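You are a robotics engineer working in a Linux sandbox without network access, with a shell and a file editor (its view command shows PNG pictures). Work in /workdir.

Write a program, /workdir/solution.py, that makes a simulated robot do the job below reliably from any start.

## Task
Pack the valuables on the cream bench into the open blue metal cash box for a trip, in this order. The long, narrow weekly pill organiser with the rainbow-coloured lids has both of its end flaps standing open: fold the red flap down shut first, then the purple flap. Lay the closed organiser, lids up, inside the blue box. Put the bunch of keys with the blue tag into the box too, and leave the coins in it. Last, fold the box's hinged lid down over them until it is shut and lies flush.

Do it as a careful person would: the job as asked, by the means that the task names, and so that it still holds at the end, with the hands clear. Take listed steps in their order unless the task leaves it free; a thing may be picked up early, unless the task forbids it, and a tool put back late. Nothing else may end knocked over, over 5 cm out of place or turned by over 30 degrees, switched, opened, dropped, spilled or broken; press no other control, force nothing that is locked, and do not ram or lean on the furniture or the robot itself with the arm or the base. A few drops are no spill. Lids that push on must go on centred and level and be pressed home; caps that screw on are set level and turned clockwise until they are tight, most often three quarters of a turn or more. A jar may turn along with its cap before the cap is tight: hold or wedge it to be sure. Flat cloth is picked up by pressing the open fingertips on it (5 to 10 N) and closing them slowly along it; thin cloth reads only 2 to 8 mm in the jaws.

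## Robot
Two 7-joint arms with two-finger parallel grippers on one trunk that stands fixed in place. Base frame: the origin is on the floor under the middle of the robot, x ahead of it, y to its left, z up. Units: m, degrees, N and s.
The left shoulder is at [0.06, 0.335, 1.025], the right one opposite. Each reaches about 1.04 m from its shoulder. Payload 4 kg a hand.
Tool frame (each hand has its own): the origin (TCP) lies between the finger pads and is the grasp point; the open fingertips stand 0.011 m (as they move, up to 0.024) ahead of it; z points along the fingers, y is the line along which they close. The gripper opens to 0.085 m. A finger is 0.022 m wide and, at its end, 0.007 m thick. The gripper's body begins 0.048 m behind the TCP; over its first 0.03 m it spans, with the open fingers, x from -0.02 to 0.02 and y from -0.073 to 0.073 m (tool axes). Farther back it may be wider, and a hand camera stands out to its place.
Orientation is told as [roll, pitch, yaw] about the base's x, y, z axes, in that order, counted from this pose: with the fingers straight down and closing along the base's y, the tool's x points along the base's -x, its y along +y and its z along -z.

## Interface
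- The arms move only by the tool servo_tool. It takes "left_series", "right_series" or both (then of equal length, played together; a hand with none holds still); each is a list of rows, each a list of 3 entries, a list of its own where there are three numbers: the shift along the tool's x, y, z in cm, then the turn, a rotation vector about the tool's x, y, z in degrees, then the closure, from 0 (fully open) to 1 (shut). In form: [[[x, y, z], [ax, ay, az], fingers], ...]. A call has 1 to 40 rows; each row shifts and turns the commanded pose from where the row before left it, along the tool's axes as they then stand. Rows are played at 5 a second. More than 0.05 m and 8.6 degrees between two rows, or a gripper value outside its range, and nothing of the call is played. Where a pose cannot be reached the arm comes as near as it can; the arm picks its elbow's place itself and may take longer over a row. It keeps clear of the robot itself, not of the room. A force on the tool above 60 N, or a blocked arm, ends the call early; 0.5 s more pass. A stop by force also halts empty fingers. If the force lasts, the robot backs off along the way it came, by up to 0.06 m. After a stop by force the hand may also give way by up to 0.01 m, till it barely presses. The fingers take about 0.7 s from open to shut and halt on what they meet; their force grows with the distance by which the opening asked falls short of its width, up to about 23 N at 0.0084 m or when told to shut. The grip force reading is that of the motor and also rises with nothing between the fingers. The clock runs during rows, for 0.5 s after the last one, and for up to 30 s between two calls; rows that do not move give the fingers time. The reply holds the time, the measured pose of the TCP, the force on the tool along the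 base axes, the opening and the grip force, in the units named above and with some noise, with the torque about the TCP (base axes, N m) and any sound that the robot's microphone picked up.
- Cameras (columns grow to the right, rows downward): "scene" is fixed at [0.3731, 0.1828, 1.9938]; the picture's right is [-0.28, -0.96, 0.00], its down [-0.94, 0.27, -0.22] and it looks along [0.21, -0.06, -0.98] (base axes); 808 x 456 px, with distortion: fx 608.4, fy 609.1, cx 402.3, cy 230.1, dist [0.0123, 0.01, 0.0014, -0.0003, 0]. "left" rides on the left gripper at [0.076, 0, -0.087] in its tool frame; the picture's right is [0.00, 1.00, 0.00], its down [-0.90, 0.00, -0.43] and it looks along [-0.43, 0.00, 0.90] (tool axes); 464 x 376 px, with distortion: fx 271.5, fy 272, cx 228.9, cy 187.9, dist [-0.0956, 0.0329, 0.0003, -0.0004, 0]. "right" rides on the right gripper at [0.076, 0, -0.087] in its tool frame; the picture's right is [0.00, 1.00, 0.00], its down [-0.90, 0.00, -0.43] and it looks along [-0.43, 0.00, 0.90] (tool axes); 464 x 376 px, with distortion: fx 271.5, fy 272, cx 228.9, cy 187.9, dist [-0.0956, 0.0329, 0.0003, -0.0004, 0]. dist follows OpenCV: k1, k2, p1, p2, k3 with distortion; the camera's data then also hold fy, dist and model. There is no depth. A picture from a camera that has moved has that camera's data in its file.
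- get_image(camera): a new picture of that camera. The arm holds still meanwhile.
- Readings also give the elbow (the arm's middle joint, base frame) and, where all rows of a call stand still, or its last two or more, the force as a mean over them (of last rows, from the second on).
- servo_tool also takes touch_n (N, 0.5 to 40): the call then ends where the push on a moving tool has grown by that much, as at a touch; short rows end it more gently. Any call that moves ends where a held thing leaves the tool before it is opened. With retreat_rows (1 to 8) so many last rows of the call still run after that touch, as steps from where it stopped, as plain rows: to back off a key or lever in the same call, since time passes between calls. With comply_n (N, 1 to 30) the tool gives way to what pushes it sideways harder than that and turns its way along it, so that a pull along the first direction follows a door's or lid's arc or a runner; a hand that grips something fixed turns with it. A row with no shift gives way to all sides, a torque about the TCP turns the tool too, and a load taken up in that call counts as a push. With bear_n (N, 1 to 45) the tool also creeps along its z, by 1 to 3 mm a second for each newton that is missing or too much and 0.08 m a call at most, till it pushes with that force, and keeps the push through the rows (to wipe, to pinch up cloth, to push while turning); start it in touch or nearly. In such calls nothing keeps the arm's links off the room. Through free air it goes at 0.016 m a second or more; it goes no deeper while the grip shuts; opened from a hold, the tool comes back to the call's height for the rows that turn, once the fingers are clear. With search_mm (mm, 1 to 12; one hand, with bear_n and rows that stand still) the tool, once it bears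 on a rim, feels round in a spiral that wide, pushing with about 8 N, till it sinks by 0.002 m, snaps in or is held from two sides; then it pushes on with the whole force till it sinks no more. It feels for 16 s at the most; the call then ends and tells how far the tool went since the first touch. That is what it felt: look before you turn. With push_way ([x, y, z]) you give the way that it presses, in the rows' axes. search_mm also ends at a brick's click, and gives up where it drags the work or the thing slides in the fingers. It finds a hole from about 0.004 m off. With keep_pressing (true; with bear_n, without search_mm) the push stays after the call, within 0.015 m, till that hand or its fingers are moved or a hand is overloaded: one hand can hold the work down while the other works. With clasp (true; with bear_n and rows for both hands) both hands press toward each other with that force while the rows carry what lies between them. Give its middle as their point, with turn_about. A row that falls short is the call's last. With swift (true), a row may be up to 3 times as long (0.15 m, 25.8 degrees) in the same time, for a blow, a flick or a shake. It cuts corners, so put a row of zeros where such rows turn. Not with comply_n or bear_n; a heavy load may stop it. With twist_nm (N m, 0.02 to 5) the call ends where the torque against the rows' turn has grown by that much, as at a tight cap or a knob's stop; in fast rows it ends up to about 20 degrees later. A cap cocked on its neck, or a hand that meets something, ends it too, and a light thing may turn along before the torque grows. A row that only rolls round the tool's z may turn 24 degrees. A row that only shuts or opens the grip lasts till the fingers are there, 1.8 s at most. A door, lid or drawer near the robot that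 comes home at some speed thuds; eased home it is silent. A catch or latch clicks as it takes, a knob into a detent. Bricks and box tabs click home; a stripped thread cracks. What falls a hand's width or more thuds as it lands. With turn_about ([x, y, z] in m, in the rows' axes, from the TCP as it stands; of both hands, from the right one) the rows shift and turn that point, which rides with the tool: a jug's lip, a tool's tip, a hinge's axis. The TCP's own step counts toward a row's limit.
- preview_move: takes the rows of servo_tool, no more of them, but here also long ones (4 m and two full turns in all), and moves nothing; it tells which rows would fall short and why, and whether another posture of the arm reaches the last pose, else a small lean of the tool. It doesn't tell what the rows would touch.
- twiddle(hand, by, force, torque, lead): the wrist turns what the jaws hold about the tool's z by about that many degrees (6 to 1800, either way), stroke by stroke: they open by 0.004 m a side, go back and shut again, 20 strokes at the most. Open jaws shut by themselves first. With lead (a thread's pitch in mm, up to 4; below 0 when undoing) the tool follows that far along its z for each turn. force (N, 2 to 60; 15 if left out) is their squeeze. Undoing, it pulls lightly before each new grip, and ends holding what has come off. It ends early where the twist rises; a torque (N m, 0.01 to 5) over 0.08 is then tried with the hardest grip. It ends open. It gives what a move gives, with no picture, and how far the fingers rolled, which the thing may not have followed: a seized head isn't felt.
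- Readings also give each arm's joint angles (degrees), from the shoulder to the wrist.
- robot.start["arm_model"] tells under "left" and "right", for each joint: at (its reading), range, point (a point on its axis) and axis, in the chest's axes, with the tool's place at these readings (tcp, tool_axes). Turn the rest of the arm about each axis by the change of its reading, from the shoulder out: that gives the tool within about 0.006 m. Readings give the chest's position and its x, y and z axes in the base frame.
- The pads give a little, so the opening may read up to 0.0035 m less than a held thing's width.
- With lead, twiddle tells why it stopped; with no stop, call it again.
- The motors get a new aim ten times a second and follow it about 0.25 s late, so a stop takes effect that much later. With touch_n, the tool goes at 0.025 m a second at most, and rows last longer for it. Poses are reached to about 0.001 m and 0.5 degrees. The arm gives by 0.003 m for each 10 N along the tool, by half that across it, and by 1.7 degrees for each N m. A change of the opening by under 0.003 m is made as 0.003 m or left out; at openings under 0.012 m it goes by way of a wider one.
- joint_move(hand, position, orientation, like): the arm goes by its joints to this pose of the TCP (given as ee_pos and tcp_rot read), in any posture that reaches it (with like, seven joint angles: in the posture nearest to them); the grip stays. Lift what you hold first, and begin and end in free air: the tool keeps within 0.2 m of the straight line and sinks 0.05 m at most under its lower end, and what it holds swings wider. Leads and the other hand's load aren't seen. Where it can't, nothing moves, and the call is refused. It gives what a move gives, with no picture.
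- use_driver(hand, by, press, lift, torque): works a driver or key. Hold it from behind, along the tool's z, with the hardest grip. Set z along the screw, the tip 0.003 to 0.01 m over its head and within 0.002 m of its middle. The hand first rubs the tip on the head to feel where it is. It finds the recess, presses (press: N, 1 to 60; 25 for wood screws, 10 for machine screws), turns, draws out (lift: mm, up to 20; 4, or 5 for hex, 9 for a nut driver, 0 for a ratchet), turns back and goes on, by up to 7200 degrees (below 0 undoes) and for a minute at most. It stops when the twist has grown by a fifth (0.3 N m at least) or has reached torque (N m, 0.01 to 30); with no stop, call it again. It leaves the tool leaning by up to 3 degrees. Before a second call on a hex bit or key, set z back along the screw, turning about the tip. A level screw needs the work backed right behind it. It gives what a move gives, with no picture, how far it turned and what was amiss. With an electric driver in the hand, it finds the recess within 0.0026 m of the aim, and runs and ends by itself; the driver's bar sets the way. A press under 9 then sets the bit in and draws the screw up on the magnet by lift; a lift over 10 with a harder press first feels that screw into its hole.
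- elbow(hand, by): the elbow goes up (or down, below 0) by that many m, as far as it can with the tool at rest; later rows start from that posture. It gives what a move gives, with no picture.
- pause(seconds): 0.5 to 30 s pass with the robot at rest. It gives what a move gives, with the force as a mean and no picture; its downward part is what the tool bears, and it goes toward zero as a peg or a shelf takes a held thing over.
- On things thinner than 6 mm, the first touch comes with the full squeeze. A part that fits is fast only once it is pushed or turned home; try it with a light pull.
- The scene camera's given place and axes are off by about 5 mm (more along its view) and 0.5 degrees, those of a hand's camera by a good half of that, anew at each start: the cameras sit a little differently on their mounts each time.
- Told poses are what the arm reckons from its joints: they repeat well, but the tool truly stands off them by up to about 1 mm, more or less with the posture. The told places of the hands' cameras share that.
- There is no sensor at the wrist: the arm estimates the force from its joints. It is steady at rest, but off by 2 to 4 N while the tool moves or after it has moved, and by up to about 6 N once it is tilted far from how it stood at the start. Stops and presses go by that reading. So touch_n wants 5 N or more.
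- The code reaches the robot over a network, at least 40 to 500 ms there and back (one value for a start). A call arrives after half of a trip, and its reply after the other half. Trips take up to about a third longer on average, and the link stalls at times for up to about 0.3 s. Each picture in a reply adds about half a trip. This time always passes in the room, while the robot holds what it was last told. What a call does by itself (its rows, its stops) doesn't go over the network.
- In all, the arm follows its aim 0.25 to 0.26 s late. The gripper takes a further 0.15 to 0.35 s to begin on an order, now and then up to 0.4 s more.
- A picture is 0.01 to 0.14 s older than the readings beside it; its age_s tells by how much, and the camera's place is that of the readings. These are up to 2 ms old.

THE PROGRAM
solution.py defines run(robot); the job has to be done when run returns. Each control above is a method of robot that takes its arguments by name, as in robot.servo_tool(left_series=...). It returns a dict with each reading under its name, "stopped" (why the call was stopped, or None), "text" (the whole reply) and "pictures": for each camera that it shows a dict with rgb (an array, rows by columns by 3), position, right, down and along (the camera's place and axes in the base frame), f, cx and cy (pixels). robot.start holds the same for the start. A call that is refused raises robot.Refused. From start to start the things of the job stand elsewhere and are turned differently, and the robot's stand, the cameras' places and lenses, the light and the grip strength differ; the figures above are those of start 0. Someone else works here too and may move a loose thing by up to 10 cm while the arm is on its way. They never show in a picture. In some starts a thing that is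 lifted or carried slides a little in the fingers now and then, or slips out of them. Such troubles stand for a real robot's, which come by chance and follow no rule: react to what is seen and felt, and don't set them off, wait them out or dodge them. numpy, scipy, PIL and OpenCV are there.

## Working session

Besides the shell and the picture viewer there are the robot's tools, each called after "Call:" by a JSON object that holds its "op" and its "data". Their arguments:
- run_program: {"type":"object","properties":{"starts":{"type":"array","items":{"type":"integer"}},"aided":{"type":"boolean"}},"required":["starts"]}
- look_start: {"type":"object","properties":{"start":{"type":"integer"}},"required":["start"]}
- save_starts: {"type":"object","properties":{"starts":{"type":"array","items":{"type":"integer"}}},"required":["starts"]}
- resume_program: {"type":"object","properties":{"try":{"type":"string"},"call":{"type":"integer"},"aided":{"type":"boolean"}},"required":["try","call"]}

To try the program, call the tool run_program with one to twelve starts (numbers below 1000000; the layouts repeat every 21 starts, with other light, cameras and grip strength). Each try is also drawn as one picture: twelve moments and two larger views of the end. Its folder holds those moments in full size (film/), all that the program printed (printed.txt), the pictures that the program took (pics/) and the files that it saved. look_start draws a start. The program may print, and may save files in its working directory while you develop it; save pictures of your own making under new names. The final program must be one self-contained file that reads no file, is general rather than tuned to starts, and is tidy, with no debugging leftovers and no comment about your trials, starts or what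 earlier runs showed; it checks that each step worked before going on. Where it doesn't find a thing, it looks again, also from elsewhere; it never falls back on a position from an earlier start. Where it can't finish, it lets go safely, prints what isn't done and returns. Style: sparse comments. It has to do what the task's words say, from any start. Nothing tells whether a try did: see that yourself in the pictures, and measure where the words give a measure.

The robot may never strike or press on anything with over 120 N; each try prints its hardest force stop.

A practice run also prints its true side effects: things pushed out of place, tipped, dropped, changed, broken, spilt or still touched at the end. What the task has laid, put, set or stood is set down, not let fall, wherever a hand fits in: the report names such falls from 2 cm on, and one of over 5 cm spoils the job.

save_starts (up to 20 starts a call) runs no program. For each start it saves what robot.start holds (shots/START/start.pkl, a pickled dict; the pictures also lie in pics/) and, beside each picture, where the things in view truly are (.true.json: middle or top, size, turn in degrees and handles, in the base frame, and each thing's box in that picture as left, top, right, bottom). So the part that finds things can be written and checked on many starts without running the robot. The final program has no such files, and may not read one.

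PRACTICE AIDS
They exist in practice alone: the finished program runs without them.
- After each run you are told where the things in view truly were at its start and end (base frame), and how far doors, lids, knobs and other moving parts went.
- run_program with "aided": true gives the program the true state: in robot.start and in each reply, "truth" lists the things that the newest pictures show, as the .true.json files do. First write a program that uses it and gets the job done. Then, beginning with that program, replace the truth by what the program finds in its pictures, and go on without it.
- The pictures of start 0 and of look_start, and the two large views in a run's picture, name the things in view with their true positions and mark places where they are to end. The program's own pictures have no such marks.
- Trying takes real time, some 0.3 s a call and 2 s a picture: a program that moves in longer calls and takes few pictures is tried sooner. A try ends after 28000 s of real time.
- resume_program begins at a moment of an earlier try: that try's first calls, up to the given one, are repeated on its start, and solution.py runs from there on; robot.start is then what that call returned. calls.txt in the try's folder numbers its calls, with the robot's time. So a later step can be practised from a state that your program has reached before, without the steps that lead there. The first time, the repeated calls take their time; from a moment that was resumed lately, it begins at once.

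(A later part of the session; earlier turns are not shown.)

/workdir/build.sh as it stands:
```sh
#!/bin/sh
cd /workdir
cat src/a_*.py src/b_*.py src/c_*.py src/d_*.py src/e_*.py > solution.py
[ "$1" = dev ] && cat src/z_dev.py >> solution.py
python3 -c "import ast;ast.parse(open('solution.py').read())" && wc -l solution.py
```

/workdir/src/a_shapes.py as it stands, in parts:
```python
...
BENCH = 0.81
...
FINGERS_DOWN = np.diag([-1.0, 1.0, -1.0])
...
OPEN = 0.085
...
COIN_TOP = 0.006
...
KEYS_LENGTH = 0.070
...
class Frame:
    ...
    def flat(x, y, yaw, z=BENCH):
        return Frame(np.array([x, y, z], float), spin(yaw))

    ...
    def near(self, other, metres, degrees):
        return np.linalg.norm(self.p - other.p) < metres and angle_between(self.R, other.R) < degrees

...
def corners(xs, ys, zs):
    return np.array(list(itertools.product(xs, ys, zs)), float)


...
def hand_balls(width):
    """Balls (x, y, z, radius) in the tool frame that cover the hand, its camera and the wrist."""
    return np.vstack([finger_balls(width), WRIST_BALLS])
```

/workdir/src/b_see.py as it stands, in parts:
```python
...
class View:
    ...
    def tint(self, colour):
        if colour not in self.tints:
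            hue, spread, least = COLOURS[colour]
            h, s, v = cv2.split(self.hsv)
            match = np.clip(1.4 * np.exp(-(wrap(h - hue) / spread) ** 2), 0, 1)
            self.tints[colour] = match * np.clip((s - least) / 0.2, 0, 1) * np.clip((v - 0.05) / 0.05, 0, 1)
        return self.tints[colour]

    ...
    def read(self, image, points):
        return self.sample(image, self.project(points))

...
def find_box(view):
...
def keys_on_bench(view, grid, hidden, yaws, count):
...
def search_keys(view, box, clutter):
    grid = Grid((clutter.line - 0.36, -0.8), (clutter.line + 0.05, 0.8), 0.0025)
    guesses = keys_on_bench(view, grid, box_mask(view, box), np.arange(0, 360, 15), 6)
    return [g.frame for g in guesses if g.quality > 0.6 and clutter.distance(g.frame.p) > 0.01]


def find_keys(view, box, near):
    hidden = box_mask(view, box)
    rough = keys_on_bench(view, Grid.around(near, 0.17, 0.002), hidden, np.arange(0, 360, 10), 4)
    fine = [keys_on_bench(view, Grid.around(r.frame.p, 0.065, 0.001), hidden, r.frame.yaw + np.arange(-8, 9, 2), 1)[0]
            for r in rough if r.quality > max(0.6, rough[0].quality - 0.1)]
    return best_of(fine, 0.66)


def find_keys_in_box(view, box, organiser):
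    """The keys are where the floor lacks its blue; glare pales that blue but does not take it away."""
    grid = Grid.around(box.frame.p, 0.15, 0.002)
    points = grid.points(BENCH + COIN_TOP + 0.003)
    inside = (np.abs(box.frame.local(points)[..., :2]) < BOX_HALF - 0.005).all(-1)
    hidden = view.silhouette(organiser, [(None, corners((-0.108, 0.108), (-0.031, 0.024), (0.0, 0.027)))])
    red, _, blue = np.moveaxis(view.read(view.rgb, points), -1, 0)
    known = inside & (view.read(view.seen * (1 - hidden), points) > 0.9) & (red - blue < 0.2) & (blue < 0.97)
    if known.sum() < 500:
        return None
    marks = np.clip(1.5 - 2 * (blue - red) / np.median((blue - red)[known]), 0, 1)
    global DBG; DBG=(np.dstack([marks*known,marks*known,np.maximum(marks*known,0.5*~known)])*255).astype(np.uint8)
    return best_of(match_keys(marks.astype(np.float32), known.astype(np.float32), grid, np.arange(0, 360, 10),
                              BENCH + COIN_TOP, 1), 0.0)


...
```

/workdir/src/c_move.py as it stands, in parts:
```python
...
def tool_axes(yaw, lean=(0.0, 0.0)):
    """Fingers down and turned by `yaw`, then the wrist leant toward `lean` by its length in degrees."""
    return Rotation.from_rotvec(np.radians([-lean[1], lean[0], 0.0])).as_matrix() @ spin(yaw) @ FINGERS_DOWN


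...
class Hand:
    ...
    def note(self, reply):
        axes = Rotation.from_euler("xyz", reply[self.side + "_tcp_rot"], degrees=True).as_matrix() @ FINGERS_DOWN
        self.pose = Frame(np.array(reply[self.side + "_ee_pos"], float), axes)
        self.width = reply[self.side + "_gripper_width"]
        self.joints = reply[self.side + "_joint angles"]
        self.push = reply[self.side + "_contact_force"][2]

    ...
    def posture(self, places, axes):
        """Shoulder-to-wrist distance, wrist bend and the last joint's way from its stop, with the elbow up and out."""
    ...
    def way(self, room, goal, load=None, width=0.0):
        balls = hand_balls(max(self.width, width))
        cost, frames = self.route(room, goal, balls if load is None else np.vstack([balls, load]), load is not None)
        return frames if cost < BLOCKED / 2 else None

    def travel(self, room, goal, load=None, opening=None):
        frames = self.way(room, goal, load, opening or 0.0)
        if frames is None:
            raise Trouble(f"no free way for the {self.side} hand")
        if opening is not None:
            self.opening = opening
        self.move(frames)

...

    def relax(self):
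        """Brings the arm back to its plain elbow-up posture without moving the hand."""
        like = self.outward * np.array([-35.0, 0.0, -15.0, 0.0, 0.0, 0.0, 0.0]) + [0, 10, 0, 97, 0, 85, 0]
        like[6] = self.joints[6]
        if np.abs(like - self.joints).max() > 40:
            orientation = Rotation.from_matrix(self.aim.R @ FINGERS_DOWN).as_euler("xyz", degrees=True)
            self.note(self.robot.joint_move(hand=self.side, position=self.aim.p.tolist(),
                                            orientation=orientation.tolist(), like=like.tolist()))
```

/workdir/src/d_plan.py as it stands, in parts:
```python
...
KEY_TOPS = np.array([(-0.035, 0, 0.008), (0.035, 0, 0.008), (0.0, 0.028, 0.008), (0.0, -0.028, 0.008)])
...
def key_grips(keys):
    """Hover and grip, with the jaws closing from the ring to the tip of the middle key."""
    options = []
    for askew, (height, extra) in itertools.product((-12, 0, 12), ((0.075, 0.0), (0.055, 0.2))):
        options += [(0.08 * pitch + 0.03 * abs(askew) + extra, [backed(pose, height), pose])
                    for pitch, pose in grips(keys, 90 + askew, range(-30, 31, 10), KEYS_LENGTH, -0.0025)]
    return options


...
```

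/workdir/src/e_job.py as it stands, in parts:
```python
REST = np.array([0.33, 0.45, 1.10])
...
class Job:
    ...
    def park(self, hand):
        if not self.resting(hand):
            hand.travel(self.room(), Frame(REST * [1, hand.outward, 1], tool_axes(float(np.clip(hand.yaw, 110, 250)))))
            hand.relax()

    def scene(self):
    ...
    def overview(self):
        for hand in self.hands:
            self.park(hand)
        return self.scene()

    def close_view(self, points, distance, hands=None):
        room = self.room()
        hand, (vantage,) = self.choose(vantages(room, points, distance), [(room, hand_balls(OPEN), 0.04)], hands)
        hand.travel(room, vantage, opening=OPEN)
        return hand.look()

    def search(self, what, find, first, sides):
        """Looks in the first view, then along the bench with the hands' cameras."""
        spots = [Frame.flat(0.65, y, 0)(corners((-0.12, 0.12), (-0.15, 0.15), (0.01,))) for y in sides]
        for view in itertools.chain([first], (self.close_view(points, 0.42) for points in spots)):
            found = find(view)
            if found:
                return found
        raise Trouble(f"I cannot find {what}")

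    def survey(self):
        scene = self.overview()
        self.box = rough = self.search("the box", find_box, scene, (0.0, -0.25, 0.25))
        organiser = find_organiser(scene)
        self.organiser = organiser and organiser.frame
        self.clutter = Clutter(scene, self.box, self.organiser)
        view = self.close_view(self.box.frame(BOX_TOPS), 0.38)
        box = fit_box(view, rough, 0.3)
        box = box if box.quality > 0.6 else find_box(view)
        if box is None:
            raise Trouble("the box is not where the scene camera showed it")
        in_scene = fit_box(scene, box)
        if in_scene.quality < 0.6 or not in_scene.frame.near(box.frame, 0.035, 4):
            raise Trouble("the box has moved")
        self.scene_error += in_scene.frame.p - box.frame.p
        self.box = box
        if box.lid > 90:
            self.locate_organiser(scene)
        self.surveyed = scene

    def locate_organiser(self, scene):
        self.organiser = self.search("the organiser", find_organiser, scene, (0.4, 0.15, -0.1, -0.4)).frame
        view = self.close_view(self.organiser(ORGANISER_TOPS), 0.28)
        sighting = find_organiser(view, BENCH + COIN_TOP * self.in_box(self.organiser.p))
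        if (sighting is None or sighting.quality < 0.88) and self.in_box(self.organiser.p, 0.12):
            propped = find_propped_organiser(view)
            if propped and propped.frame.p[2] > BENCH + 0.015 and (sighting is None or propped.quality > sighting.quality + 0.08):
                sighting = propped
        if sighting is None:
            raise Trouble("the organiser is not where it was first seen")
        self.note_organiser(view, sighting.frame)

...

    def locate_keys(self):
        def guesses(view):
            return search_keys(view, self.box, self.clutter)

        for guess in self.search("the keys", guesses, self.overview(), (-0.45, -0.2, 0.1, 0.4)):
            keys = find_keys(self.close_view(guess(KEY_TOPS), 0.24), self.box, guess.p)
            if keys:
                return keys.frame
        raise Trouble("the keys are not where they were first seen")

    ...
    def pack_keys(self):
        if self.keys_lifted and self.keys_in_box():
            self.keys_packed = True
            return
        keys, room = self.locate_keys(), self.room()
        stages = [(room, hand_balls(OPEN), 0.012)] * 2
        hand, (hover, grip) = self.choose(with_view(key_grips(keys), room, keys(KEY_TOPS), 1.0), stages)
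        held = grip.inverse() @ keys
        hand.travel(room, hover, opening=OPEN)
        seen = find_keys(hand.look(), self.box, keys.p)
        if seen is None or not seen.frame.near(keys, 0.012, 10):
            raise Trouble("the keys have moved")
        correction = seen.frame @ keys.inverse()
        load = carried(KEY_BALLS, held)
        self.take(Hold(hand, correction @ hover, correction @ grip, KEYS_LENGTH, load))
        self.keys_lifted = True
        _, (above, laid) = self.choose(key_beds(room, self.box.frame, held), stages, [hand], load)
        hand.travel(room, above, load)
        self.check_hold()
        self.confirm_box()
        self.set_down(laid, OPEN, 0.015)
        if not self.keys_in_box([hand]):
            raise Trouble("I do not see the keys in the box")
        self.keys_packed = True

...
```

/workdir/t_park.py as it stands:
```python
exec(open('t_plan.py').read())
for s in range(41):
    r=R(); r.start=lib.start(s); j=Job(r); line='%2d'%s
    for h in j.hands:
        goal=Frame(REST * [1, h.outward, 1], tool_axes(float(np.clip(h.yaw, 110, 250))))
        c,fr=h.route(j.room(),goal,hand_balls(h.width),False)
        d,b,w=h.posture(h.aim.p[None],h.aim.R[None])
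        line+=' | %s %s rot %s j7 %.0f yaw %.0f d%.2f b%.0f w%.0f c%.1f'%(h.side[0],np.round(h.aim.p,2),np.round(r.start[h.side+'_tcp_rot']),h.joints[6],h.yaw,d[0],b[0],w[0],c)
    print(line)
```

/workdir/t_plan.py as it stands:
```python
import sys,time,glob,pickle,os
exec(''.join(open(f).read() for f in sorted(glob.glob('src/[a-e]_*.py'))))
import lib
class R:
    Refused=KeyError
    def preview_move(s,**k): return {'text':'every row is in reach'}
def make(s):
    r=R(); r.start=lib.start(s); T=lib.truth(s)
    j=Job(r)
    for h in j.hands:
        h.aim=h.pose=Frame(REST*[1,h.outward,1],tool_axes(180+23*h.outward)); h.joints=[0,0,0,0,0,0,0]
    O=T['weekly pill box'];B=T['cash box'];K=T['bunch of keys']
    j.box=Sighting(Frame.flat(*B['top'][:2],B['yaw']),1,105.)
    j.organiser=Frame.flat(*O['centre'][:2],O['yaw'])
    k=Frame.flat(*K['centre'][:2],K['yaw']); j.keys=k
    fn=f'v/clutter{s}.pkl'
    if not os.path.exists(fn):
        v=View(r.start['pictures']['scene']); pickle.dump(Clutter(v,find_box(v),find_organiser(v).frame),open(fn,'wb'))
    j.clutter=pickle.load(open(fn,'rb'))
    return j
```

View /workdir/v/inbox2.png

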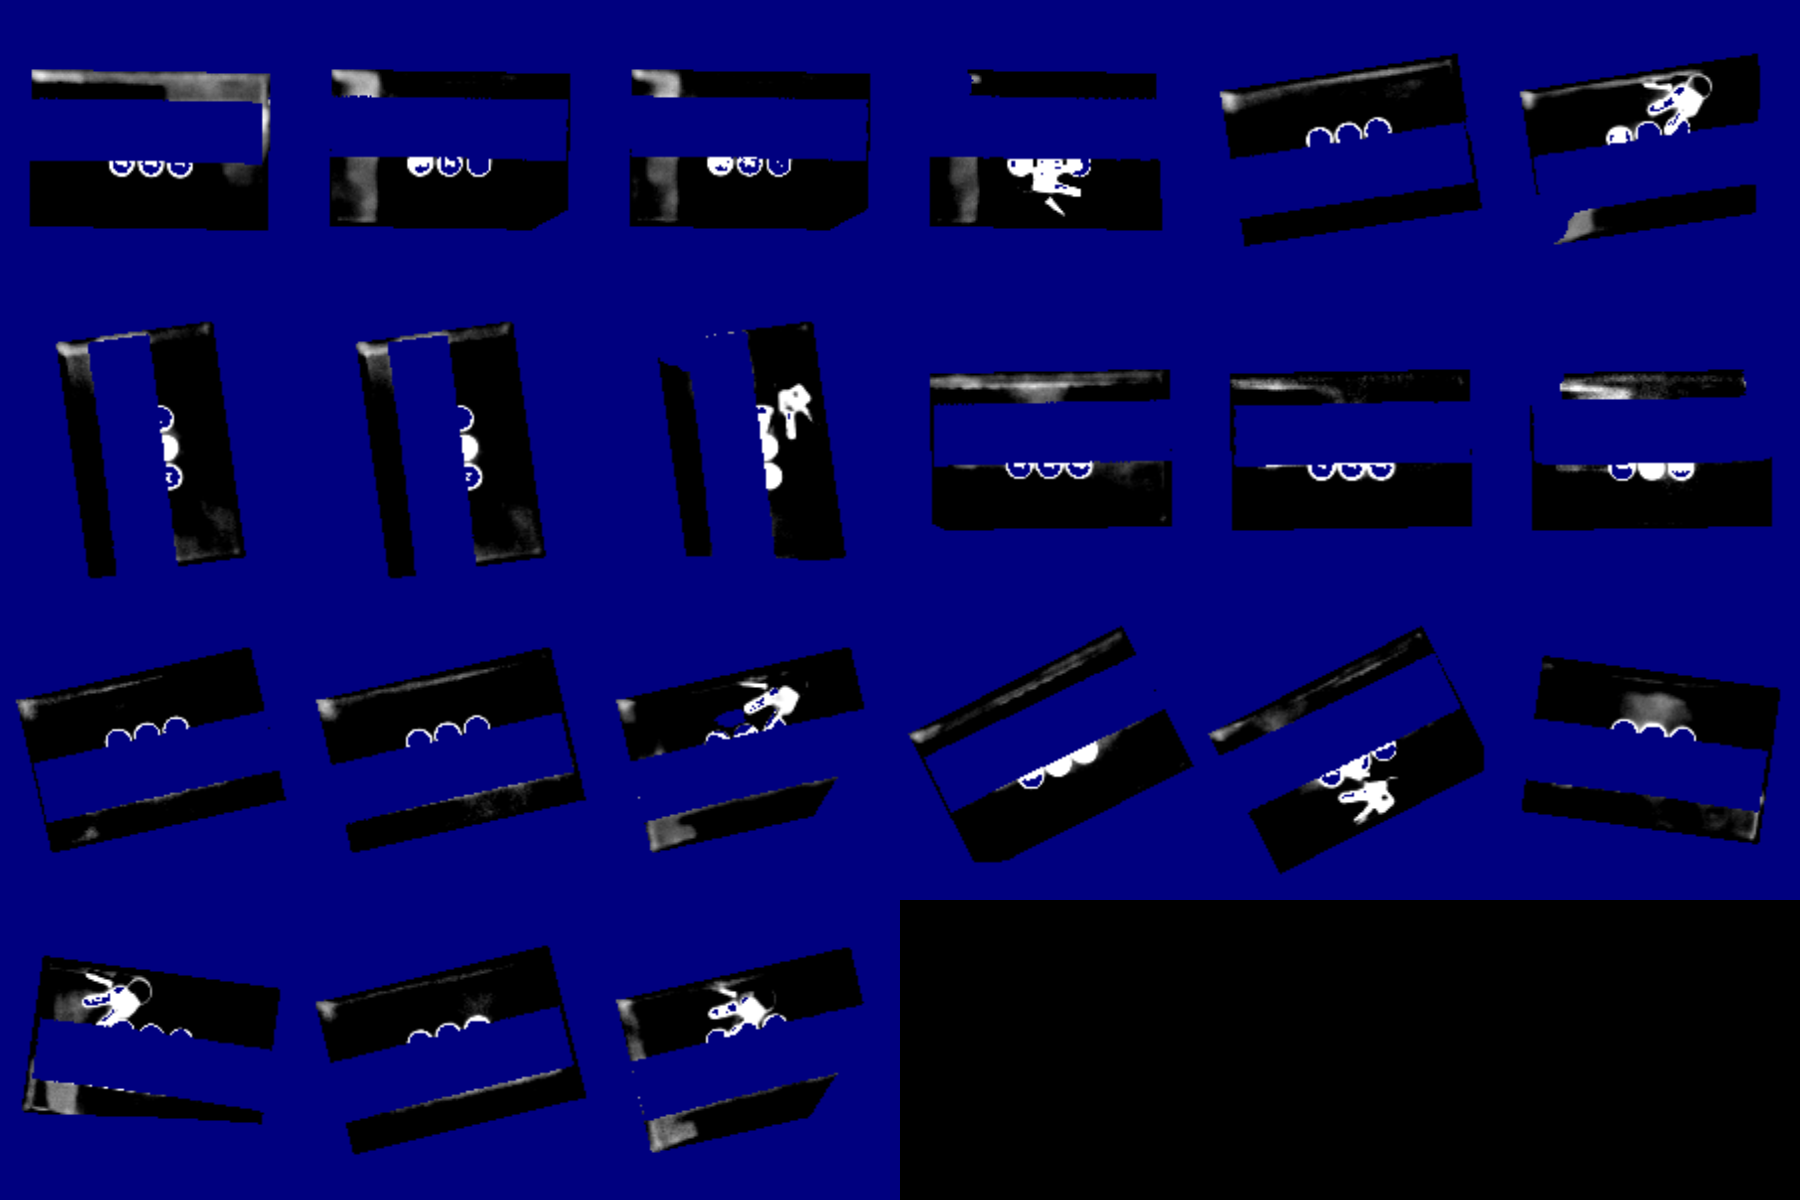

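```bash
cd /workdir && python3 - <<'E'
s=open('/workdir/src/b_see.py').read()
s=s.replace('''    known = inside & (view.read(view.seen * (1 - hidden), points) > 0.9) & (red - blue < 0.2) & (blue < 0.97)
''','''    coins = ndimage.binary_dilation(view.read(view.tint("orange"), points) > 0.3, iterations=2)
    known = inside & (view.read(view.seen * (1 - hidden), points) > 0.9) & ~coins & (blue < 0.97)
''').replace("marks = np.clip(1.5 - 2 * (blue - red) / np.median((blue - red)[known]), 0, 1)","marks = np.clip(1.4 - 3.5 * (blue - red) / np.median((blue - red)[known]), 0, 1)")
open('/workdir/src/b_see.py','w').write(s)
E
python3 t_inbox.py
```

```text
016_start0/pics/065_left.png       truth out q0.10 err [-62. 152.] -94
016_start0/pics/092_right.png       truth out q0.07 err [-100.  236.] 86
016_start0/pics/116_right.png       truth out q0.06 err [-95. 255.] 7
016_start0/pics/140_right.png asked truth in q0.79 err [-1.  4.] -2
016_start1/pics/060_left.png       truth out q0.05 err [ -3. 178.] 30
016_start1/pics/087_right.png asked truth in q0.79 err [ 4. -3.] -4
016_start2/pics/062_left.png       truth out q0.03 err [-118.  222.] -75
016_start2/pics/087_left.png       truth out q0.02 err [-49. 258.] -72
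016_start2/pics/112_right.png asked truth in q0.70 err [1. 9.] 36
019_start3/pics/073_left.png       truth out q0.08 err [-65. 318.] -136
019_start3/pics/100_right.png       truth out q0.07 err [ 36. 245.] 72
019_start3/pics/104_right.png asked truth out q0.18 err [-48. 289.] 32
019_start4/pics/066_left.png       truth out q0.04 err [-143.  438.] -74
019_start4/pics/093_left.png       truth out q0.04 err [-140.  443.] -88
019_start4/pics/117_right.png asked truth in q0.59 err [13.  2.] 35
019_start6/pics/065_left.png       truth out q0.05 err [ 41. 448.] -30
019_start6/pics/092_right.png asked truth in q0.74 err [-2. -3.] 1
019_start7/pics/060_left.png       truth out q0.22 err [-73. 350.] 87
019_start7/pics/086_right.png asked truth in q0.79 err [11. -3.] -19
019_start8/pics/067_left.png       truth out q0.35 err [-120.  288.] 164
019_start8/pics/093_right.png asked truth in q0.69 err [9. 1.] 36
```

View /workdir/v/inbox2.png

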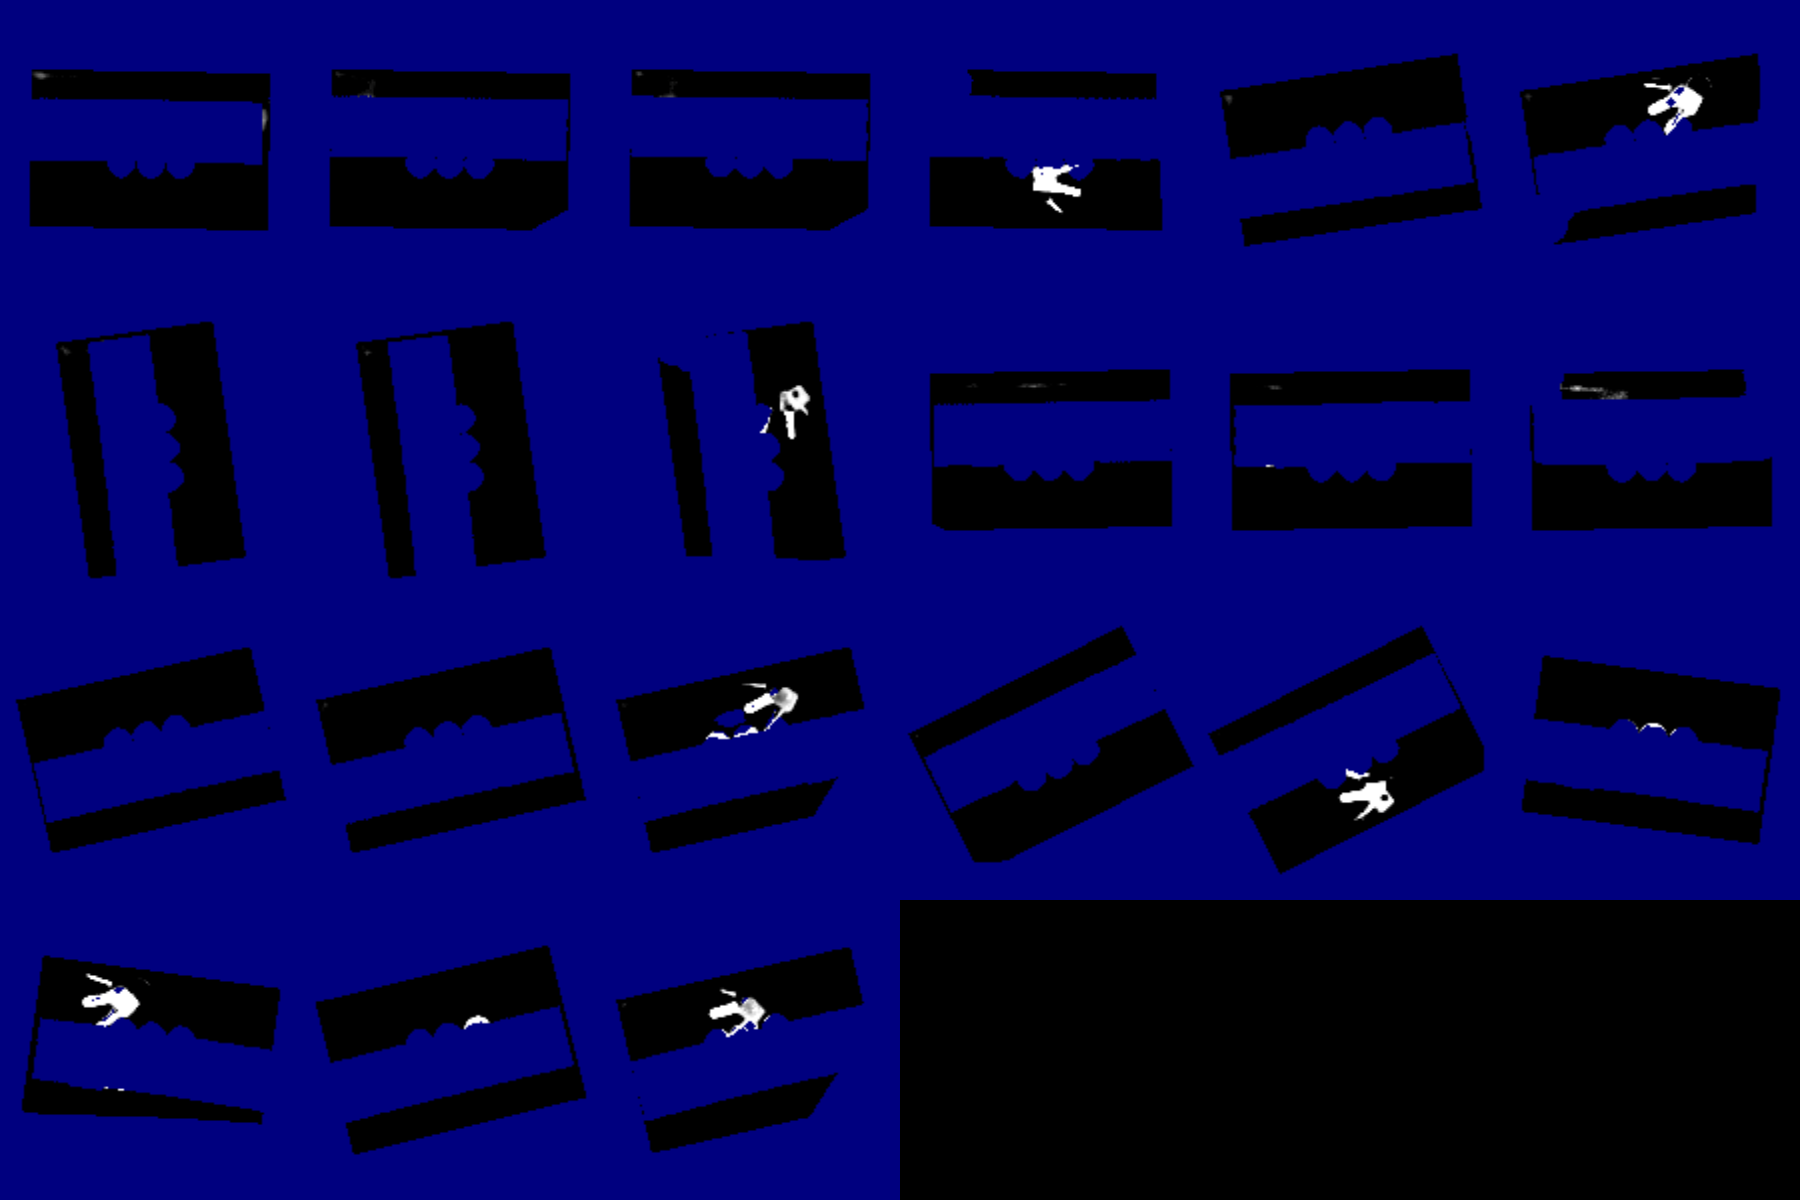

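```bash
cd /workdir && python3 - <<'E'
def sub(f,a,b):
    s=open(f).read(); assert s.count(a)==1,(f,a,s.count(a)); open(f,'w').write(s.replace(a,b))
f='src/b_see.py'
s=open(f).read()
s=''.join(l for l in s.splitlines(True) if 'global DBG' not in l); open(f,'w').write(s)
sub(f,"BENCH + COIN_TOP, 1), 0.0)","BENCH + COIN_TOP, 1), 0.48)")
f='src/c_move.py'
s=open(f).read(); a=s.index('    def relax(self):')
s=s[:a]+'''    def swing(self, goal):
        """Goes by the joints through free air, into the plain elbow-up posture."""
        wind = self.posture(goal.p[None], goal.R[None])[2][0]
        like = self.outward * np.array([-35, 0, -15, 0, 0, 0, 180 - wind]) + [0, 10, 0, 97, 0, 85, 0]
        if not goal.near(self.pose, 0.02, 5) or np.abs(like - self.joints).max() > 40:
            orientation = Rotation.from_matrix(goal.R @ FINGERS_DOWN).as_euler("xyz", degrees=True)
            self.note(self.robot.joint_move(hand=self.side, position=goal.p.tolist(),
                                            orientation=orientation.tolist(), like=like.tolist()))
            self.aim = goal if goal.near(self.pose, 0.003, 1) else self.pose
'''
open(f,'w').write(s)
f='src/e_job.py'
sub(f,'''            hand.travel(self.room(), Frame(REST * [1, hand.outward, 1], tool_axes(float(np.clip(hand.yaw, 110, 250)))))
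            hand.relax()
''','''            rest = Frame(REST * [1, hand.outward, 1], tool_axes(float(np.clip(hand.yaw, 110, 250))))
            if hand.aim.p[2] < BENCH + 0.3 or hand.way(self.room(), rest):
                hand.travel(self.room(), rest)
            hand.swing(rest)
''')
s=open(f).read(); a=s.index('    def locate_keys(self):'); b=s.index('        stages = [(room, hand_balls(OPEN), 0.012)] * 2')
s=s[:a]+'''    def keys_on_bench(self, view):
        for guess in search_keys(view, self.box, self.clutter):
            keys = find_keys(self.close_view(guess(KEY_TOPS), 0.24), self.box, guess.p)
            if keys:
                return keys.frame
        return None

    def keys_in_box(self, hands=None):
        floor = self.box.frame(corners((-0.07, 0.07), (0.01, 0.07), (0.01,)))
        return find_keys_in_box(self.close_view(floor, 0.25, hands), self.box, self.organiser) is not None

    def pack_keys(self):
        keys = self.keys_on_bench(self.overview())
        if keys is None and self.keys_lifted and self.keys_in_box():
            self.keys_packed = True
            return
        keys = keys or self.search("the keys", self.keys_on_bench, (-0.45, -0.2, 0.1, 0.4))
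        room = self.room()
'''+s[b:]
open(f,'w').write(s)
sub(f,'''    def search(self, what, find, first, sides):
        """Looks in the first view, then along the bench with the hands' cameras."""
        spots = [Frame.flat(0.65, y, 0)(corners((-0.12, 0.12), (-0.15, 0.15), (0.01,))) for y in sides]
        for view in itertools.chain([first], (self.close_view(points, 0.42) for points in spots)):
            found = find(view)
''','''    def search(self, what, find, sides):
        """Looks along the bench with the hands' cameras."""
        for y in sides:
            found = find(self.close_view(Frame.flat(0.65, y, 0)(corners((-0.12, 0.12), (-0.15, 0.15), (0.01,))), 0.42))
''')
sub(f,'self.search("the box", find_box, scene, (0.0, -0.25, 0.25))','find_box(scene) or self.search("the box", find_box, (0.0, -0.25, 0.25))')
sub(f,'''        self.organiser = self.search("the organiser", find_organiser, scene, (0.4, 0.15, -0.1, -0.4)).frame
''','''        if self.organiser is None:
            self.organiser = self.search("the organiser", find_organiser, (0.4, 0.15, -0.1, -0.4)).frame
''')
sub(f,"self.locate_organiser(scene)","self.locate_organiser()")
sub(f,"def locate_organiser(self, scene):","def locate_organiser(self):")
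f='src/d_plan.py'
sub(f,"(0.08 * pitch + 0.03 * abs(askew) + extra","(0.15 * pitch + 0.04 * abs(askew) + extra")
sub(f,"range(-30, 31, 10), KEYS_LENGTH, -0.0025)","(0, -5, 5, -10, 10, -20, 20, -30, 30), KEYS_LENGTH, -0.004)")
E
grep -n "keys_on_bench" src/*.py; cat t_p1.py | head -20
```

```text
src/b_see.py:329:def keys_on_bench(view, grid, hidden, yaws, count):
src/b_see.py:352:    guesses = keys_on_bench(view, grid, box_mask(view, box), np.arange(0, 360, 15), 6)
src/b_see.py:358:    rough = keys_on_bench(view, Grid.around(near, 0.17, 0.002), hidden, np.arange(0, 360, 10), 4)
src/b_see.py:359:    fine = [keys_on_bench(view, Grid.around(r.frame.p, 0.065, 0.001), hidden, r.frame.yaw + np.arange(-8, 9, 2), 1)[0]
src/e_job.py:224:    def keys_on_bench(self, view):
src/e_job.py:236:        keys = self.keys_on_bench(self.overview())
src/e_job.py:240:        keys = keys or self.search("the keys", self.keys_on_bench, (-0.45, -0.2, 0.1, 0.4))
exec(open('t_plan.py').read())
def best(j,options,stages,hands=None):
    out=[]
    for hand in hands or j.hands:
        C=np.array([hand.cost(room,[f[k] for _,f in options],b,be) for k,(room,b,be) in enumerate(stages)])
        c=C.max(0)+[p for p,_ in options]
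        i=np.argmin(c); f=options[i][1]; y,l=yaw_and_lean(f[-1].R)
        g=min((block_gaps(room.blocks,f[k](b[:,:3]))-b[:,3]).min() for k,(room,b,be) in enumerate(stages))
        out.append((c[i],'%s %.1f L%2.0f g%2.0f'%(hand.side[0],c[i],np.linalg.norm(l),g*1000),f))
    return min(out,key=lambda x:x[0])
for s in range(21):
    j=make(s); line='%2d'%s
    shut=hand_balls(0)
    for cell in (0,6):
        whole,rest=j.room(),j.room(organiser=False,but_flap=cell)
        o=with_view(flap_folds(j.organiser,cell),whole,j.organiser(LID_TOPS),2.0)
        line+=' |F '+best(j,o,[(whole, shut, 0.02), (whole, shut, 0.0)] + [(rest, shut, 0.02)] * 5)[1]
        j.standing.discard(cell)
    free=j.room(organiser=False)
    o=with_view(organiser_carries(j.organiser, organiser_beds(j.box.frame)), free, j.organiser(LID_TOPS), 1.0)
```

```bash
cd /workdir && sed -i 's/def keys_on_bench(self, view)/def locate_keys(self, view)/; s/self\.keys_on_bench/self.locate_keys/g' src/e_job.py && ./build.sh dev && python3 t_park.py | grep -c c105
```

```text
1466 solution.py
1
```

Call:
{"op": "run_program", "data": {"starts": [9,10,11,12,13,14], "aided": true}}

```text
start 9: the program ran to its end; ended at 228 s after 114 calls; force stops 0; side effects: bunch of keys was let fall 2 cm into its place; picture: runs/020_start9/film.png
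truly, at the start (base frame, m): monday lid of the pill box middle [0.644, 0.33, 0.858], turned to 110.0 degrees (shut 0.0, open 110.0); sunday lid of the pill box middle [0.688, 0.503, 0.858], turned to 110.0 degrees (shut 0.0, open 110.0); weekly pill box middle [0.692, 0.41, 0.821], turned 76.0 degrees; cash box top [0.631, -0.075, 0.814], turned -58.0 degrees; bunch of keys middle [0.6, -0.484, 0.813], turned -13.0 degrees; cash box lid middle [0.742, -0.006, 0.944], turned to 105.0 degrees (shut 0.0, open 105.0); coin middle [0.602, -0.057, 0.815], turned -148.0 degrees; coin middle [0.618, -0.083, 0.815], turned -148.0 degrees; cash box middle [0.631, -0.075, 0.836], turned -58.0 degrees; coin middle [0.628, -0.042, 0.815], turned -148.0 degrees; coin middle [0.634, -0.108, 0.815], turned -148.0 degrees; coin middle [0.644, -0.067, 0.815], turned -148.0 degrees; coin middle [0.66, -0.093, 0.815], turned -148.0 degrees
truly, at the end (base frame, m): monday lid of the pill box middle [0.667, -0.16, 0.84], turned to -0.0 degrees (shut 0.0, open 110.0); sunday lid of the pill box middle [0.574, -0.009, 0.84], turned to -0.0 degrees (shut 0.0, open 110.0); weekly pill box middle [0.617, -0.087, 0.827], turned 122.0 degrees; cash box top [0.631, -0.075, 0.814], turned -58.0 degrees; cash box lid middle [0.629, -0.076, 0.886], turned to -0.0 degrees (shut 0.0, open 105.0)
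truly, parts that move: monday lid of the pill box turns from 0 (shut) to 110 (open) degrees: 110 at the start, -0 to 110 on the way, -0 at the end; sunday lid of the pill box turns from 0 (shut) to 110 (open) degrees: 110 at the start, -0 to 110 on the way, -0 at the end; cash box lid turns from 0 (shut) to 105 (open) degrees: 105 at the start, -0 to 105 on the way, -0 at the end; wednesday lid of the pill box turns from 0 (shut) to 110 (open) degrees: -0 at the start, -0 to -0 on the way, -0 at the end; tuesday lid of the pill box turns from 0 (shut) to 110 (open) degrees: -0 at the start, -0 to -0 on the way, -0 at the end; thursday lid of the pill box turns from 0 (shut) to 110 (open) degrees: -0 at the start, -0 to -0 on the way, -0 at the end; friday lid of the pill box turns from 0 (shut) to 110 (open) degrees: -0 at the start, -0 to -0 on the way, -0 at the end; saturday lid of the pill box turns from 0 (shut) to 110 (open) degrees: -0 at the start, -0 to -0 on the way, -0 at the end
While putting the keys into the box: the fingers did not close on it.
The box is packed and shut.

start 10: the program ran to its end; ended at 185 s after 91 calls; force stops 0; side effects: none; picture: runs/020_start10/film.png
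truly, at the start (base frame, m): monday lid of the pill box middle [0.711, 0.479, 0.858], turned to 110.0 degrees (shut 0.0, open 110.0); sunday lid of the pill box middle [0.712, 0.301, 0.858], turned to 110.0 degrees (shut 0.0, open 110.0); weekly pill box middle [0.685, 0.39, 0.821], turned -90.0 degrees; cash box top [0.667, -0.05, 0.814], turned -89.0 degrees; bunch of keys middle [0.567, -0.229, 0.813], turned -6.0 degrees; cash box lid middle [0.797, -0.047, 0.944], turned to 105.0 degrees (shut 0.0, open 105.0); coin middle [0.652, -0.05, 0.815], turned -179.0 degrees; coin middle [0.653, -0.08, 0.815], turned -179.0 degrees; coin middle [0.652, -0.02, 0.815], turned -179.0 degrees; cash box middle [0.667, -0.05, 0.836], turned -89.0 degrees
truly, at the end (base frame, m): monday lid of the pill box middle [0.652, -0.14, 0.84], turned to -0.0 degrees (shut 0.0, open 110.0); sunday lid of the pill box middle [0.647, 0.038, 0.84], turned to -0.0 degrees (shut 0.0, open 110.0); weekly pill box middle [0.646, -0.051, 0.827], turned 92.0 degrees; cash box top [0.667, -0.05, 0.814], turned -89.0 degrees; bunch of keys middle [0.715, -0.045, 0.817], turned 103.0 degrees; cash box lid middle [0.665, -0.05, 0.886], turned to -0.0 degrees (shut 0.0, open 105.0)
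truly, parts that move: monday lid of the pill box turns from 0 (shut) to 110 (open) degrees: 110 at the start, -0 to 110 on the way, -0 at the end; sunday lid of the pill box turns from 0 (shut) to 110 (open) degrees: 110 at the start, -0 to 110 on the way, -0 at the end; cash box lid turns from 0 (shut) to 105 (open) degrees: 105 at the start, -0 to 105 on the way, -0 at the end; tuesday lid of the pill box turns from 0 (shut) to 110 (open) degrees: -0 at the start, -0 to -0 on the way, -0 at the end; wednesday lid of the pill box turns from 0 (shut) to 110 (open) degrees: -0 at the start, -0 to -0 on the way, -0 at the end; thursday lid of the pill box turns from 0 (shut) to 110 (open) degrees: -0 at the start, -0 to -0 on the way, -0 at the end; friday lid of the pill box turns from 0 (shut) to 110 (open) degrees: -0 at the start, -0 to -0 on the way, -0 at the end; saturday lid of the pill box turns from 0 (shut) to 110 (open) degrees: -0 at the start, -0 to -0 on the way, -0 at the end
The box is packed and shut.

start 11: the program ran to its end; ended at 179 s after 87 calls; force stops 0; side effects: none; picture: runs/020_start11/film.png
truly, at the start (base frame, m): monday lid of the pill box middle [0.54, 0.14, 0.858], turned to 110.0 degrees (shut 0.0, open 110.0); sunday lid of the pill box middle [0.522, 0.317, 0.858], turned to 110.0 degrees (shut 0.0, open 110.0); weekly pill box middle [0.558, 0.231, 0.821], turned 96.0 degrees; cash box top [0.624, -0.067, 0.814], turned -46.0 degrees; bunch of keys middle [0.605, -0.578, 0.813], turned 89.0 degrees; cash box lid middle [0.717, 0.024, 0.944], turned to 105.0 degrees (shut 0.0, open 105.0); thursday lid of the pill box middle [0.562, 0.231, 0.834], turned to -0.0 degrees (shut 0.0, open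 110.0); friday lid of the pill box middle [0.559, 0.261, 0.834], turned to -0.0 degrees (shut 0.0, open 110.0); wednesday lid of the pill box middle [0.565, 0.202, 0.834], turned to -0.0 degrees (shut 0.0, open 110.0); saturday lid of the pill box middle [0.556, 0.291, 0.834], turned to -0.0 degrees (shut 0.0, open 110.0); tuesday lid of the pill box middle [0.568, 0.172, 0.834], turned to -0.0 degrees (shut 0.0, open 110.0); coin middle [0.592, -0.056, 0.815], turned -136.0 degrees; cash box middle [0.624, -0.067, 0.836], turned -46.0 degrees; coin middle [0.613, -0.077, 0.815], turned -136.0 degrees; coin middle [0.634, -0.099, 0.815], turned -136.0 degrees; coin middle [0.614, -0.035, 0.815], turned -136.0 degrees
truly, at the end (base frame, m): monday lid of the pill box middle [0.676, -0.142, 0.84], turned to -0.0 degrees (shut 0.0, open 110.0); sunday lid of the pill box middle [0.551, -0.015, 0.84], turned to -0.0 degrees (shut 0.0, open 110.0); weekly pill box middle [0.611, -0.081, 0.827], turned 134.0 degrees; cash box top [0.625, -0.066, 0.814], turned -45.0 degrees; cash box lid middle [0.624, -0.068, 0.886], turned to -0.0 degrees (shut 0.0, open 105.0)
truly, parts that move: monday lid of the pill box turns from 0 (shut) to 110 (open) degrees: 110 at the start, -0 to 110 on the way, -0 at the end; sunday lid of the pill box turns from 0 (shut) to 110 (open) degrees: 110 at the start, -0 to 110 on the way, -0 at the end; cash box lid turns from 0 (shut) to 105 (open) degrees: 105 at the start, -0 to 105 on the way, -0 at the end; thursday lid of the pill box turns from 0 (shut) to 110 (open) degrees: -0 at the start, -0 to -0 on the way, -0 at the end; friday lid of the pill box turns from 0 (shut) to 110 (open) degrees: -0 at the start, -0 to -0 on the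 way, -0 at the end; wednesday lid of the pill box turns from 0 (shut) to 110 (open) degrees: -0 at the start, -0 to -0 on the way, -0 at the end; saturday lid of the pill box turns from 0 (shut) to 110 (open) degrees: -0 at the start, -0 to -0 on the way, -0 at the end; tuesday lid of the pill box turns from 0 (shut) to 110 (open) degrees: -0 at the start, -0 to -0 on the way, -0 at the end
The box is packed and shut.

start 12: the program ran to its end; ended at 198 s after 91 calls; force stops 0; side effects: none; picture: runs/020_start12/film.png
truly, at the start (base frame, m): monday lid of the pill box middle [0.614, 0.229, 0.858], turned to 110.0 degrees (shut 0.0, open 110.0); sunday lid of the pill box middle [0.765, 0.134, 0.858], turned to 110.0 degrees (shut 0.0, open 110.0); weekly pill box middle [0.675, 0.159, 0.821], turned -32.0 degrees; cash box top [0.654, -0.113, 0.814], turned -95.0 degrees; bunch of keys middle [0.656, -0.427, 0.813], turned -152.0 degrees; cash box lid middle [0.784, -0.124, 0.944], turned to 105.0 degrees (shut 0.0, open 105.0); tuesday lid of the pill box middle [0.623, 0.187, 0.834], turned to -0.0 degrees (shut 0.0, open 110.0); wednesday lid of the pill box middle [0.648, 0.171, 0.834], turned to -0.0 degrees (shut 0.0, open 110.0)
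truly, at the end (base frame, m): monday lid of the pill box middle [0.648, -0.021, 0.84], turned to -0.0 degrees (shut 0.0, open 110.0); sunday lid of the pill box middle [0.634, -0.198, 0.84], turned to -0.0 degrees (shut 0.0, open 110.0); weekly pill box middle [0.645, -0.11, 0.827], turned -94.0 degrees; cash box top [0.655, -0.113, 0.814], turned -95.0 degrees; bunch of keys middle [0.702, -0.117, 0.818], turned -106.0 degrees; cash box lid middle [0.653, -0.113, 0.886], turned to -0.0 degrees (shut 0.0, open 105.0)
truly, parts that move: monday lid of the pill box turns from 0 (shut) to 110 (open) degrees: 110 at the start, -0 to 110 on the way, -0 at the end; sunday lid of the pill box turns from 0 (shut) to 110 (open) degrees: 110 at the start, -0 to 110 on the way, -0 at the end; cash box lid turns from 0 (shut) to 105 (open) degrees: 105 at the start, -0 to 105 on the way, -0 at the end; tuesday lid of the pill box turns from 0 (shut) to 110 (open) degrees: -0 at the start, -0 to -0 on the way, -0 at the end; wednesday lid of the pill box turns from 0 (shut) to 110 (open) degrees: -0 at the start, -0 to -0 on the way, -0 at the end; friday lid of the pill box turns from 0 (shut) to 110 (open) degrees: -0 at the start, -0 to -0 on the way, -0 at the end; saturday lid of the pill box turns from 0 (shut) to 110 (open) degrees: -0 at the start, -0 to -0 on the way, -0 at the end; thursday lid of the pill box turns from 0 (shut) to 110 (open) degrees: -0 at the start, -0 to -0 on the way, -0 at the end
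The box is packed and shut.

start 13: the program ran to its end; ended at 180 s after 89 calls; force stops 0; side effects: none; picture: runs/020_start13/film.png
truly, at the start (base frame, m): monday lid of the pill box middle [0.576, 0.319, 0.858], turned to 110.0 degrees (shut 0.0, open 110.0); sunday lid of the pill box middle [0.694, 0.186, 0.858], turned to 110.0 degrees (shut 0.0, open 110.0); weekly pill box middle [0.615, 0.235, 0.821], turned -48.0 degrees; cash box top [0.631, -0.064, 0.814], turned -98.0 degrees; bunch of keys middle [0.656, -0.422, 0.813], turned 41.0 degrees; cash box lid middle [0.76, -0.082, 0.944], turned to 105.0 degrees (shut 0.0, open 105.0); coin middle [0.612, -0.092, 0.815], turned 172.0 degrees; cash box middle [0.631, -0.064, 0.836], turned -98.0 degrees; coin middle [0.616, -0.062, 0.815], turned 172.0 degrees; coin middle [0.642, -0.096, 0.815], turned 172.0 degrees; coin middle [0.62, -0.032, 0.815], turned 172.0 degrees; coin middle [0.646, -0.066, 0.815], turned 172.0 degrees; coin middle [0.65, -0.037, 0.815], turned 172.0 degrees; tuesday lid of the pill box middle [0.572, 0.276, 0.834], turned to -0.0 degrees (shut 0.0, open 110.0); wednesday lid of the pill box middle [0.592, 0.254, 0.834], turned to -0.0 degrees (shut 0.0, open 110.0); thursday lid of the pill box middle [0.612, 0.232, 0.834], turned to -0.0 degrees (shut 0.0, open 110.0)
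truly, at the end (base frame, m): monday lid of the pill box middle [0.595, -0.148, 0.84], turned to -0.0 degrees (shut 0.0, open 110.0); sunday lid of the pill box middle [0.624, 0.027, 0.84], turned to -0.0 degrees (shut 0.0, open 110.0); weekly pill box middle [0.606, -0.06, 0.827], turned 81.0 degrees; cash box top [0.631, -0.064, 0.814], turned -98.0 degrees; bunch of keys middle [0.67, -0.07, 0.818], turned -98.0 degrees; cash box lid middle [0.629, -0.064, 0.886], turned to -0.0 degrees (shut 0.0, open 105.0)
truly, parts that move: monday lid of the pill box turns from 0 (shut) to 110 (open) degrees: 110 at the start, -0 to 110 on the way, -0 at the end; sunday lid of the pill box turns from 0 (shut) to 110 (open) degrees: 110 at the start, -0 to 110 on the way, -0 at the end; cash box lid turns from 0 (shut) to 105 (open) degrees: 105 at the start, -0 to 105 on the way, -0 at the end; tuesday lid of the pill box turns from 0 (shut) to 110 (open) degrees: -0 at the start, -0 to -0 on the way, -0 at the end; wednesday lid of the pill box turns from 0 (shut) to 110 (open) degrees: -0 at the start, -0 to -0 on the way, -0 at the end; thursday lid of the pill box turns from 0 (shut) to 110 (open) degrees: -0 at the start, -0 to -0 on the way, -0 at the end; friday lid of the pill box turns from 0 (shut) to 110 (open) degrees: -0 at the start, -0 to -0 on the way, -0 at the end; saturday lid of the pill box turns from 0 (shut) to 110 (open) degrees: -0 at the start, -0 to -0 on the way, -0 at the end
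The box is packed and shut.

start 14: the program ran to its end; ended at 194 s after 90 calls; force stops 0; side effects: none; picture: runs/020_start14/film.png
truly, at the start (base frame, m): monday lid of the pill box middle [0.758, 0.198, 0.858], turned to 110.0 degrees (shut 0.0, open 110.0); sunday lid of the pill box middle [0.623, 0.081, 0.858], turned to 110.0 degrees (shut 0.0, open 110.0); weekly pill box middle [0.673, 0.16, 0.821], turned -139.0 degrees; cash box top [0.614, -0.118, 0.814], turned -84.0 degrees; bunch of keys middle [0.672, -0.536, 0.813], turned 107.0 degrees; cash box lid middle [0.743, -0.105, 0.944], turned to 105.0 degrees (shut 0.0, open 105.0); saturday lid of the pill box middle [0.626, 0.124, 0.834], turned to -0.0 degrees (shut 0.0, open 110.0); friday lid of the pill box middle [0.648, 0.143, 0.834], turned to -0.0 degrees (shut 0.0, open 110.0); coin middle [0.602, -0.149, 0.815], turned -174.0 degrees; thursday lid of the pill box middle [0.67, 0.163, 0.834], turned to -0.0 degrees (shut 0.0, open 110.0); coin middle [0.599, -0.12, 0.815], turned -174.0 degrees; cash box middle [0.614, -0.118, 0.836], turned -84.0 degrees; coin middle [0.596, -0.09, 0.815], turned -174.0 degrees; wednesday lid of the pill box middle [0.693, 0.182, 0.834], turned to -0.0 degrees (shut 0.0, open 110.0); coin middle [0.632, -0.147, 0.815], turned -174.0 degrees; coin middle [0.629, -0.117, 0.815], turned -174.0 degrees
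truly, at the end (base frame, m): monday lid of the pill box middle [0.605, -0.208, 0.84], turned to -0.0 degrees (shut 0.0, open 110.0); sunday lid of the pill box middle [0.588, -0.03, 0.84], turned to -0.0 degrees (shut 0.0, open 110.0); weekly pill box middle [0.593, -0.119, 0.827], turned 95.0 degrees; cash box top [0.614, -0.118, 0.814], turned -84.0 degrees; cash box lid middle [0.612, -0.118, 0.886], turned to -0.0 degrees (shut 0.0, open 105.0)
truly, parts that move: monday lid of the pill box turns from 0 (shut) to 110 (open) degrees: 110 at the start, -0 to 110 on the way, -0 at the end; sunday lid of the pill box turns from 0 (shut) to 110 (open) degrees: 110 at the start, -0 to 110 on the way, -0 at the end; cash box lid turns from 0 (shut) to 105 (open) degrees: 105 at the start, -0 to 105 on the way, -0 at the end; saturday lid of the pill box turns from 0 (shut) to 110 (open) degrees: -0 at the start, -0 to -0 on the way, -0 at the end; friday lid of the pill box turns from 0 (shut) to 110 (open) degrees: -0 at the start, -0 to -0 on the way, -0 at the end; thursday lid of the pill box turns from 0 (shut) to 110 (open) degrees: -0 at the start, -0 to -0 on the way, -0 at the end; wednesday lid of the pill box turns from 0 (shut) to 110 (open) degrees: -0 at the start, -0 to -0 on the way, -0 at the end; tuesday lid of the pill box turns from 0 (shut) to 110 (open) degrees: -0 at the start, -0 to -0 on the way, -0 at the end
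The box is packed and shut.
```

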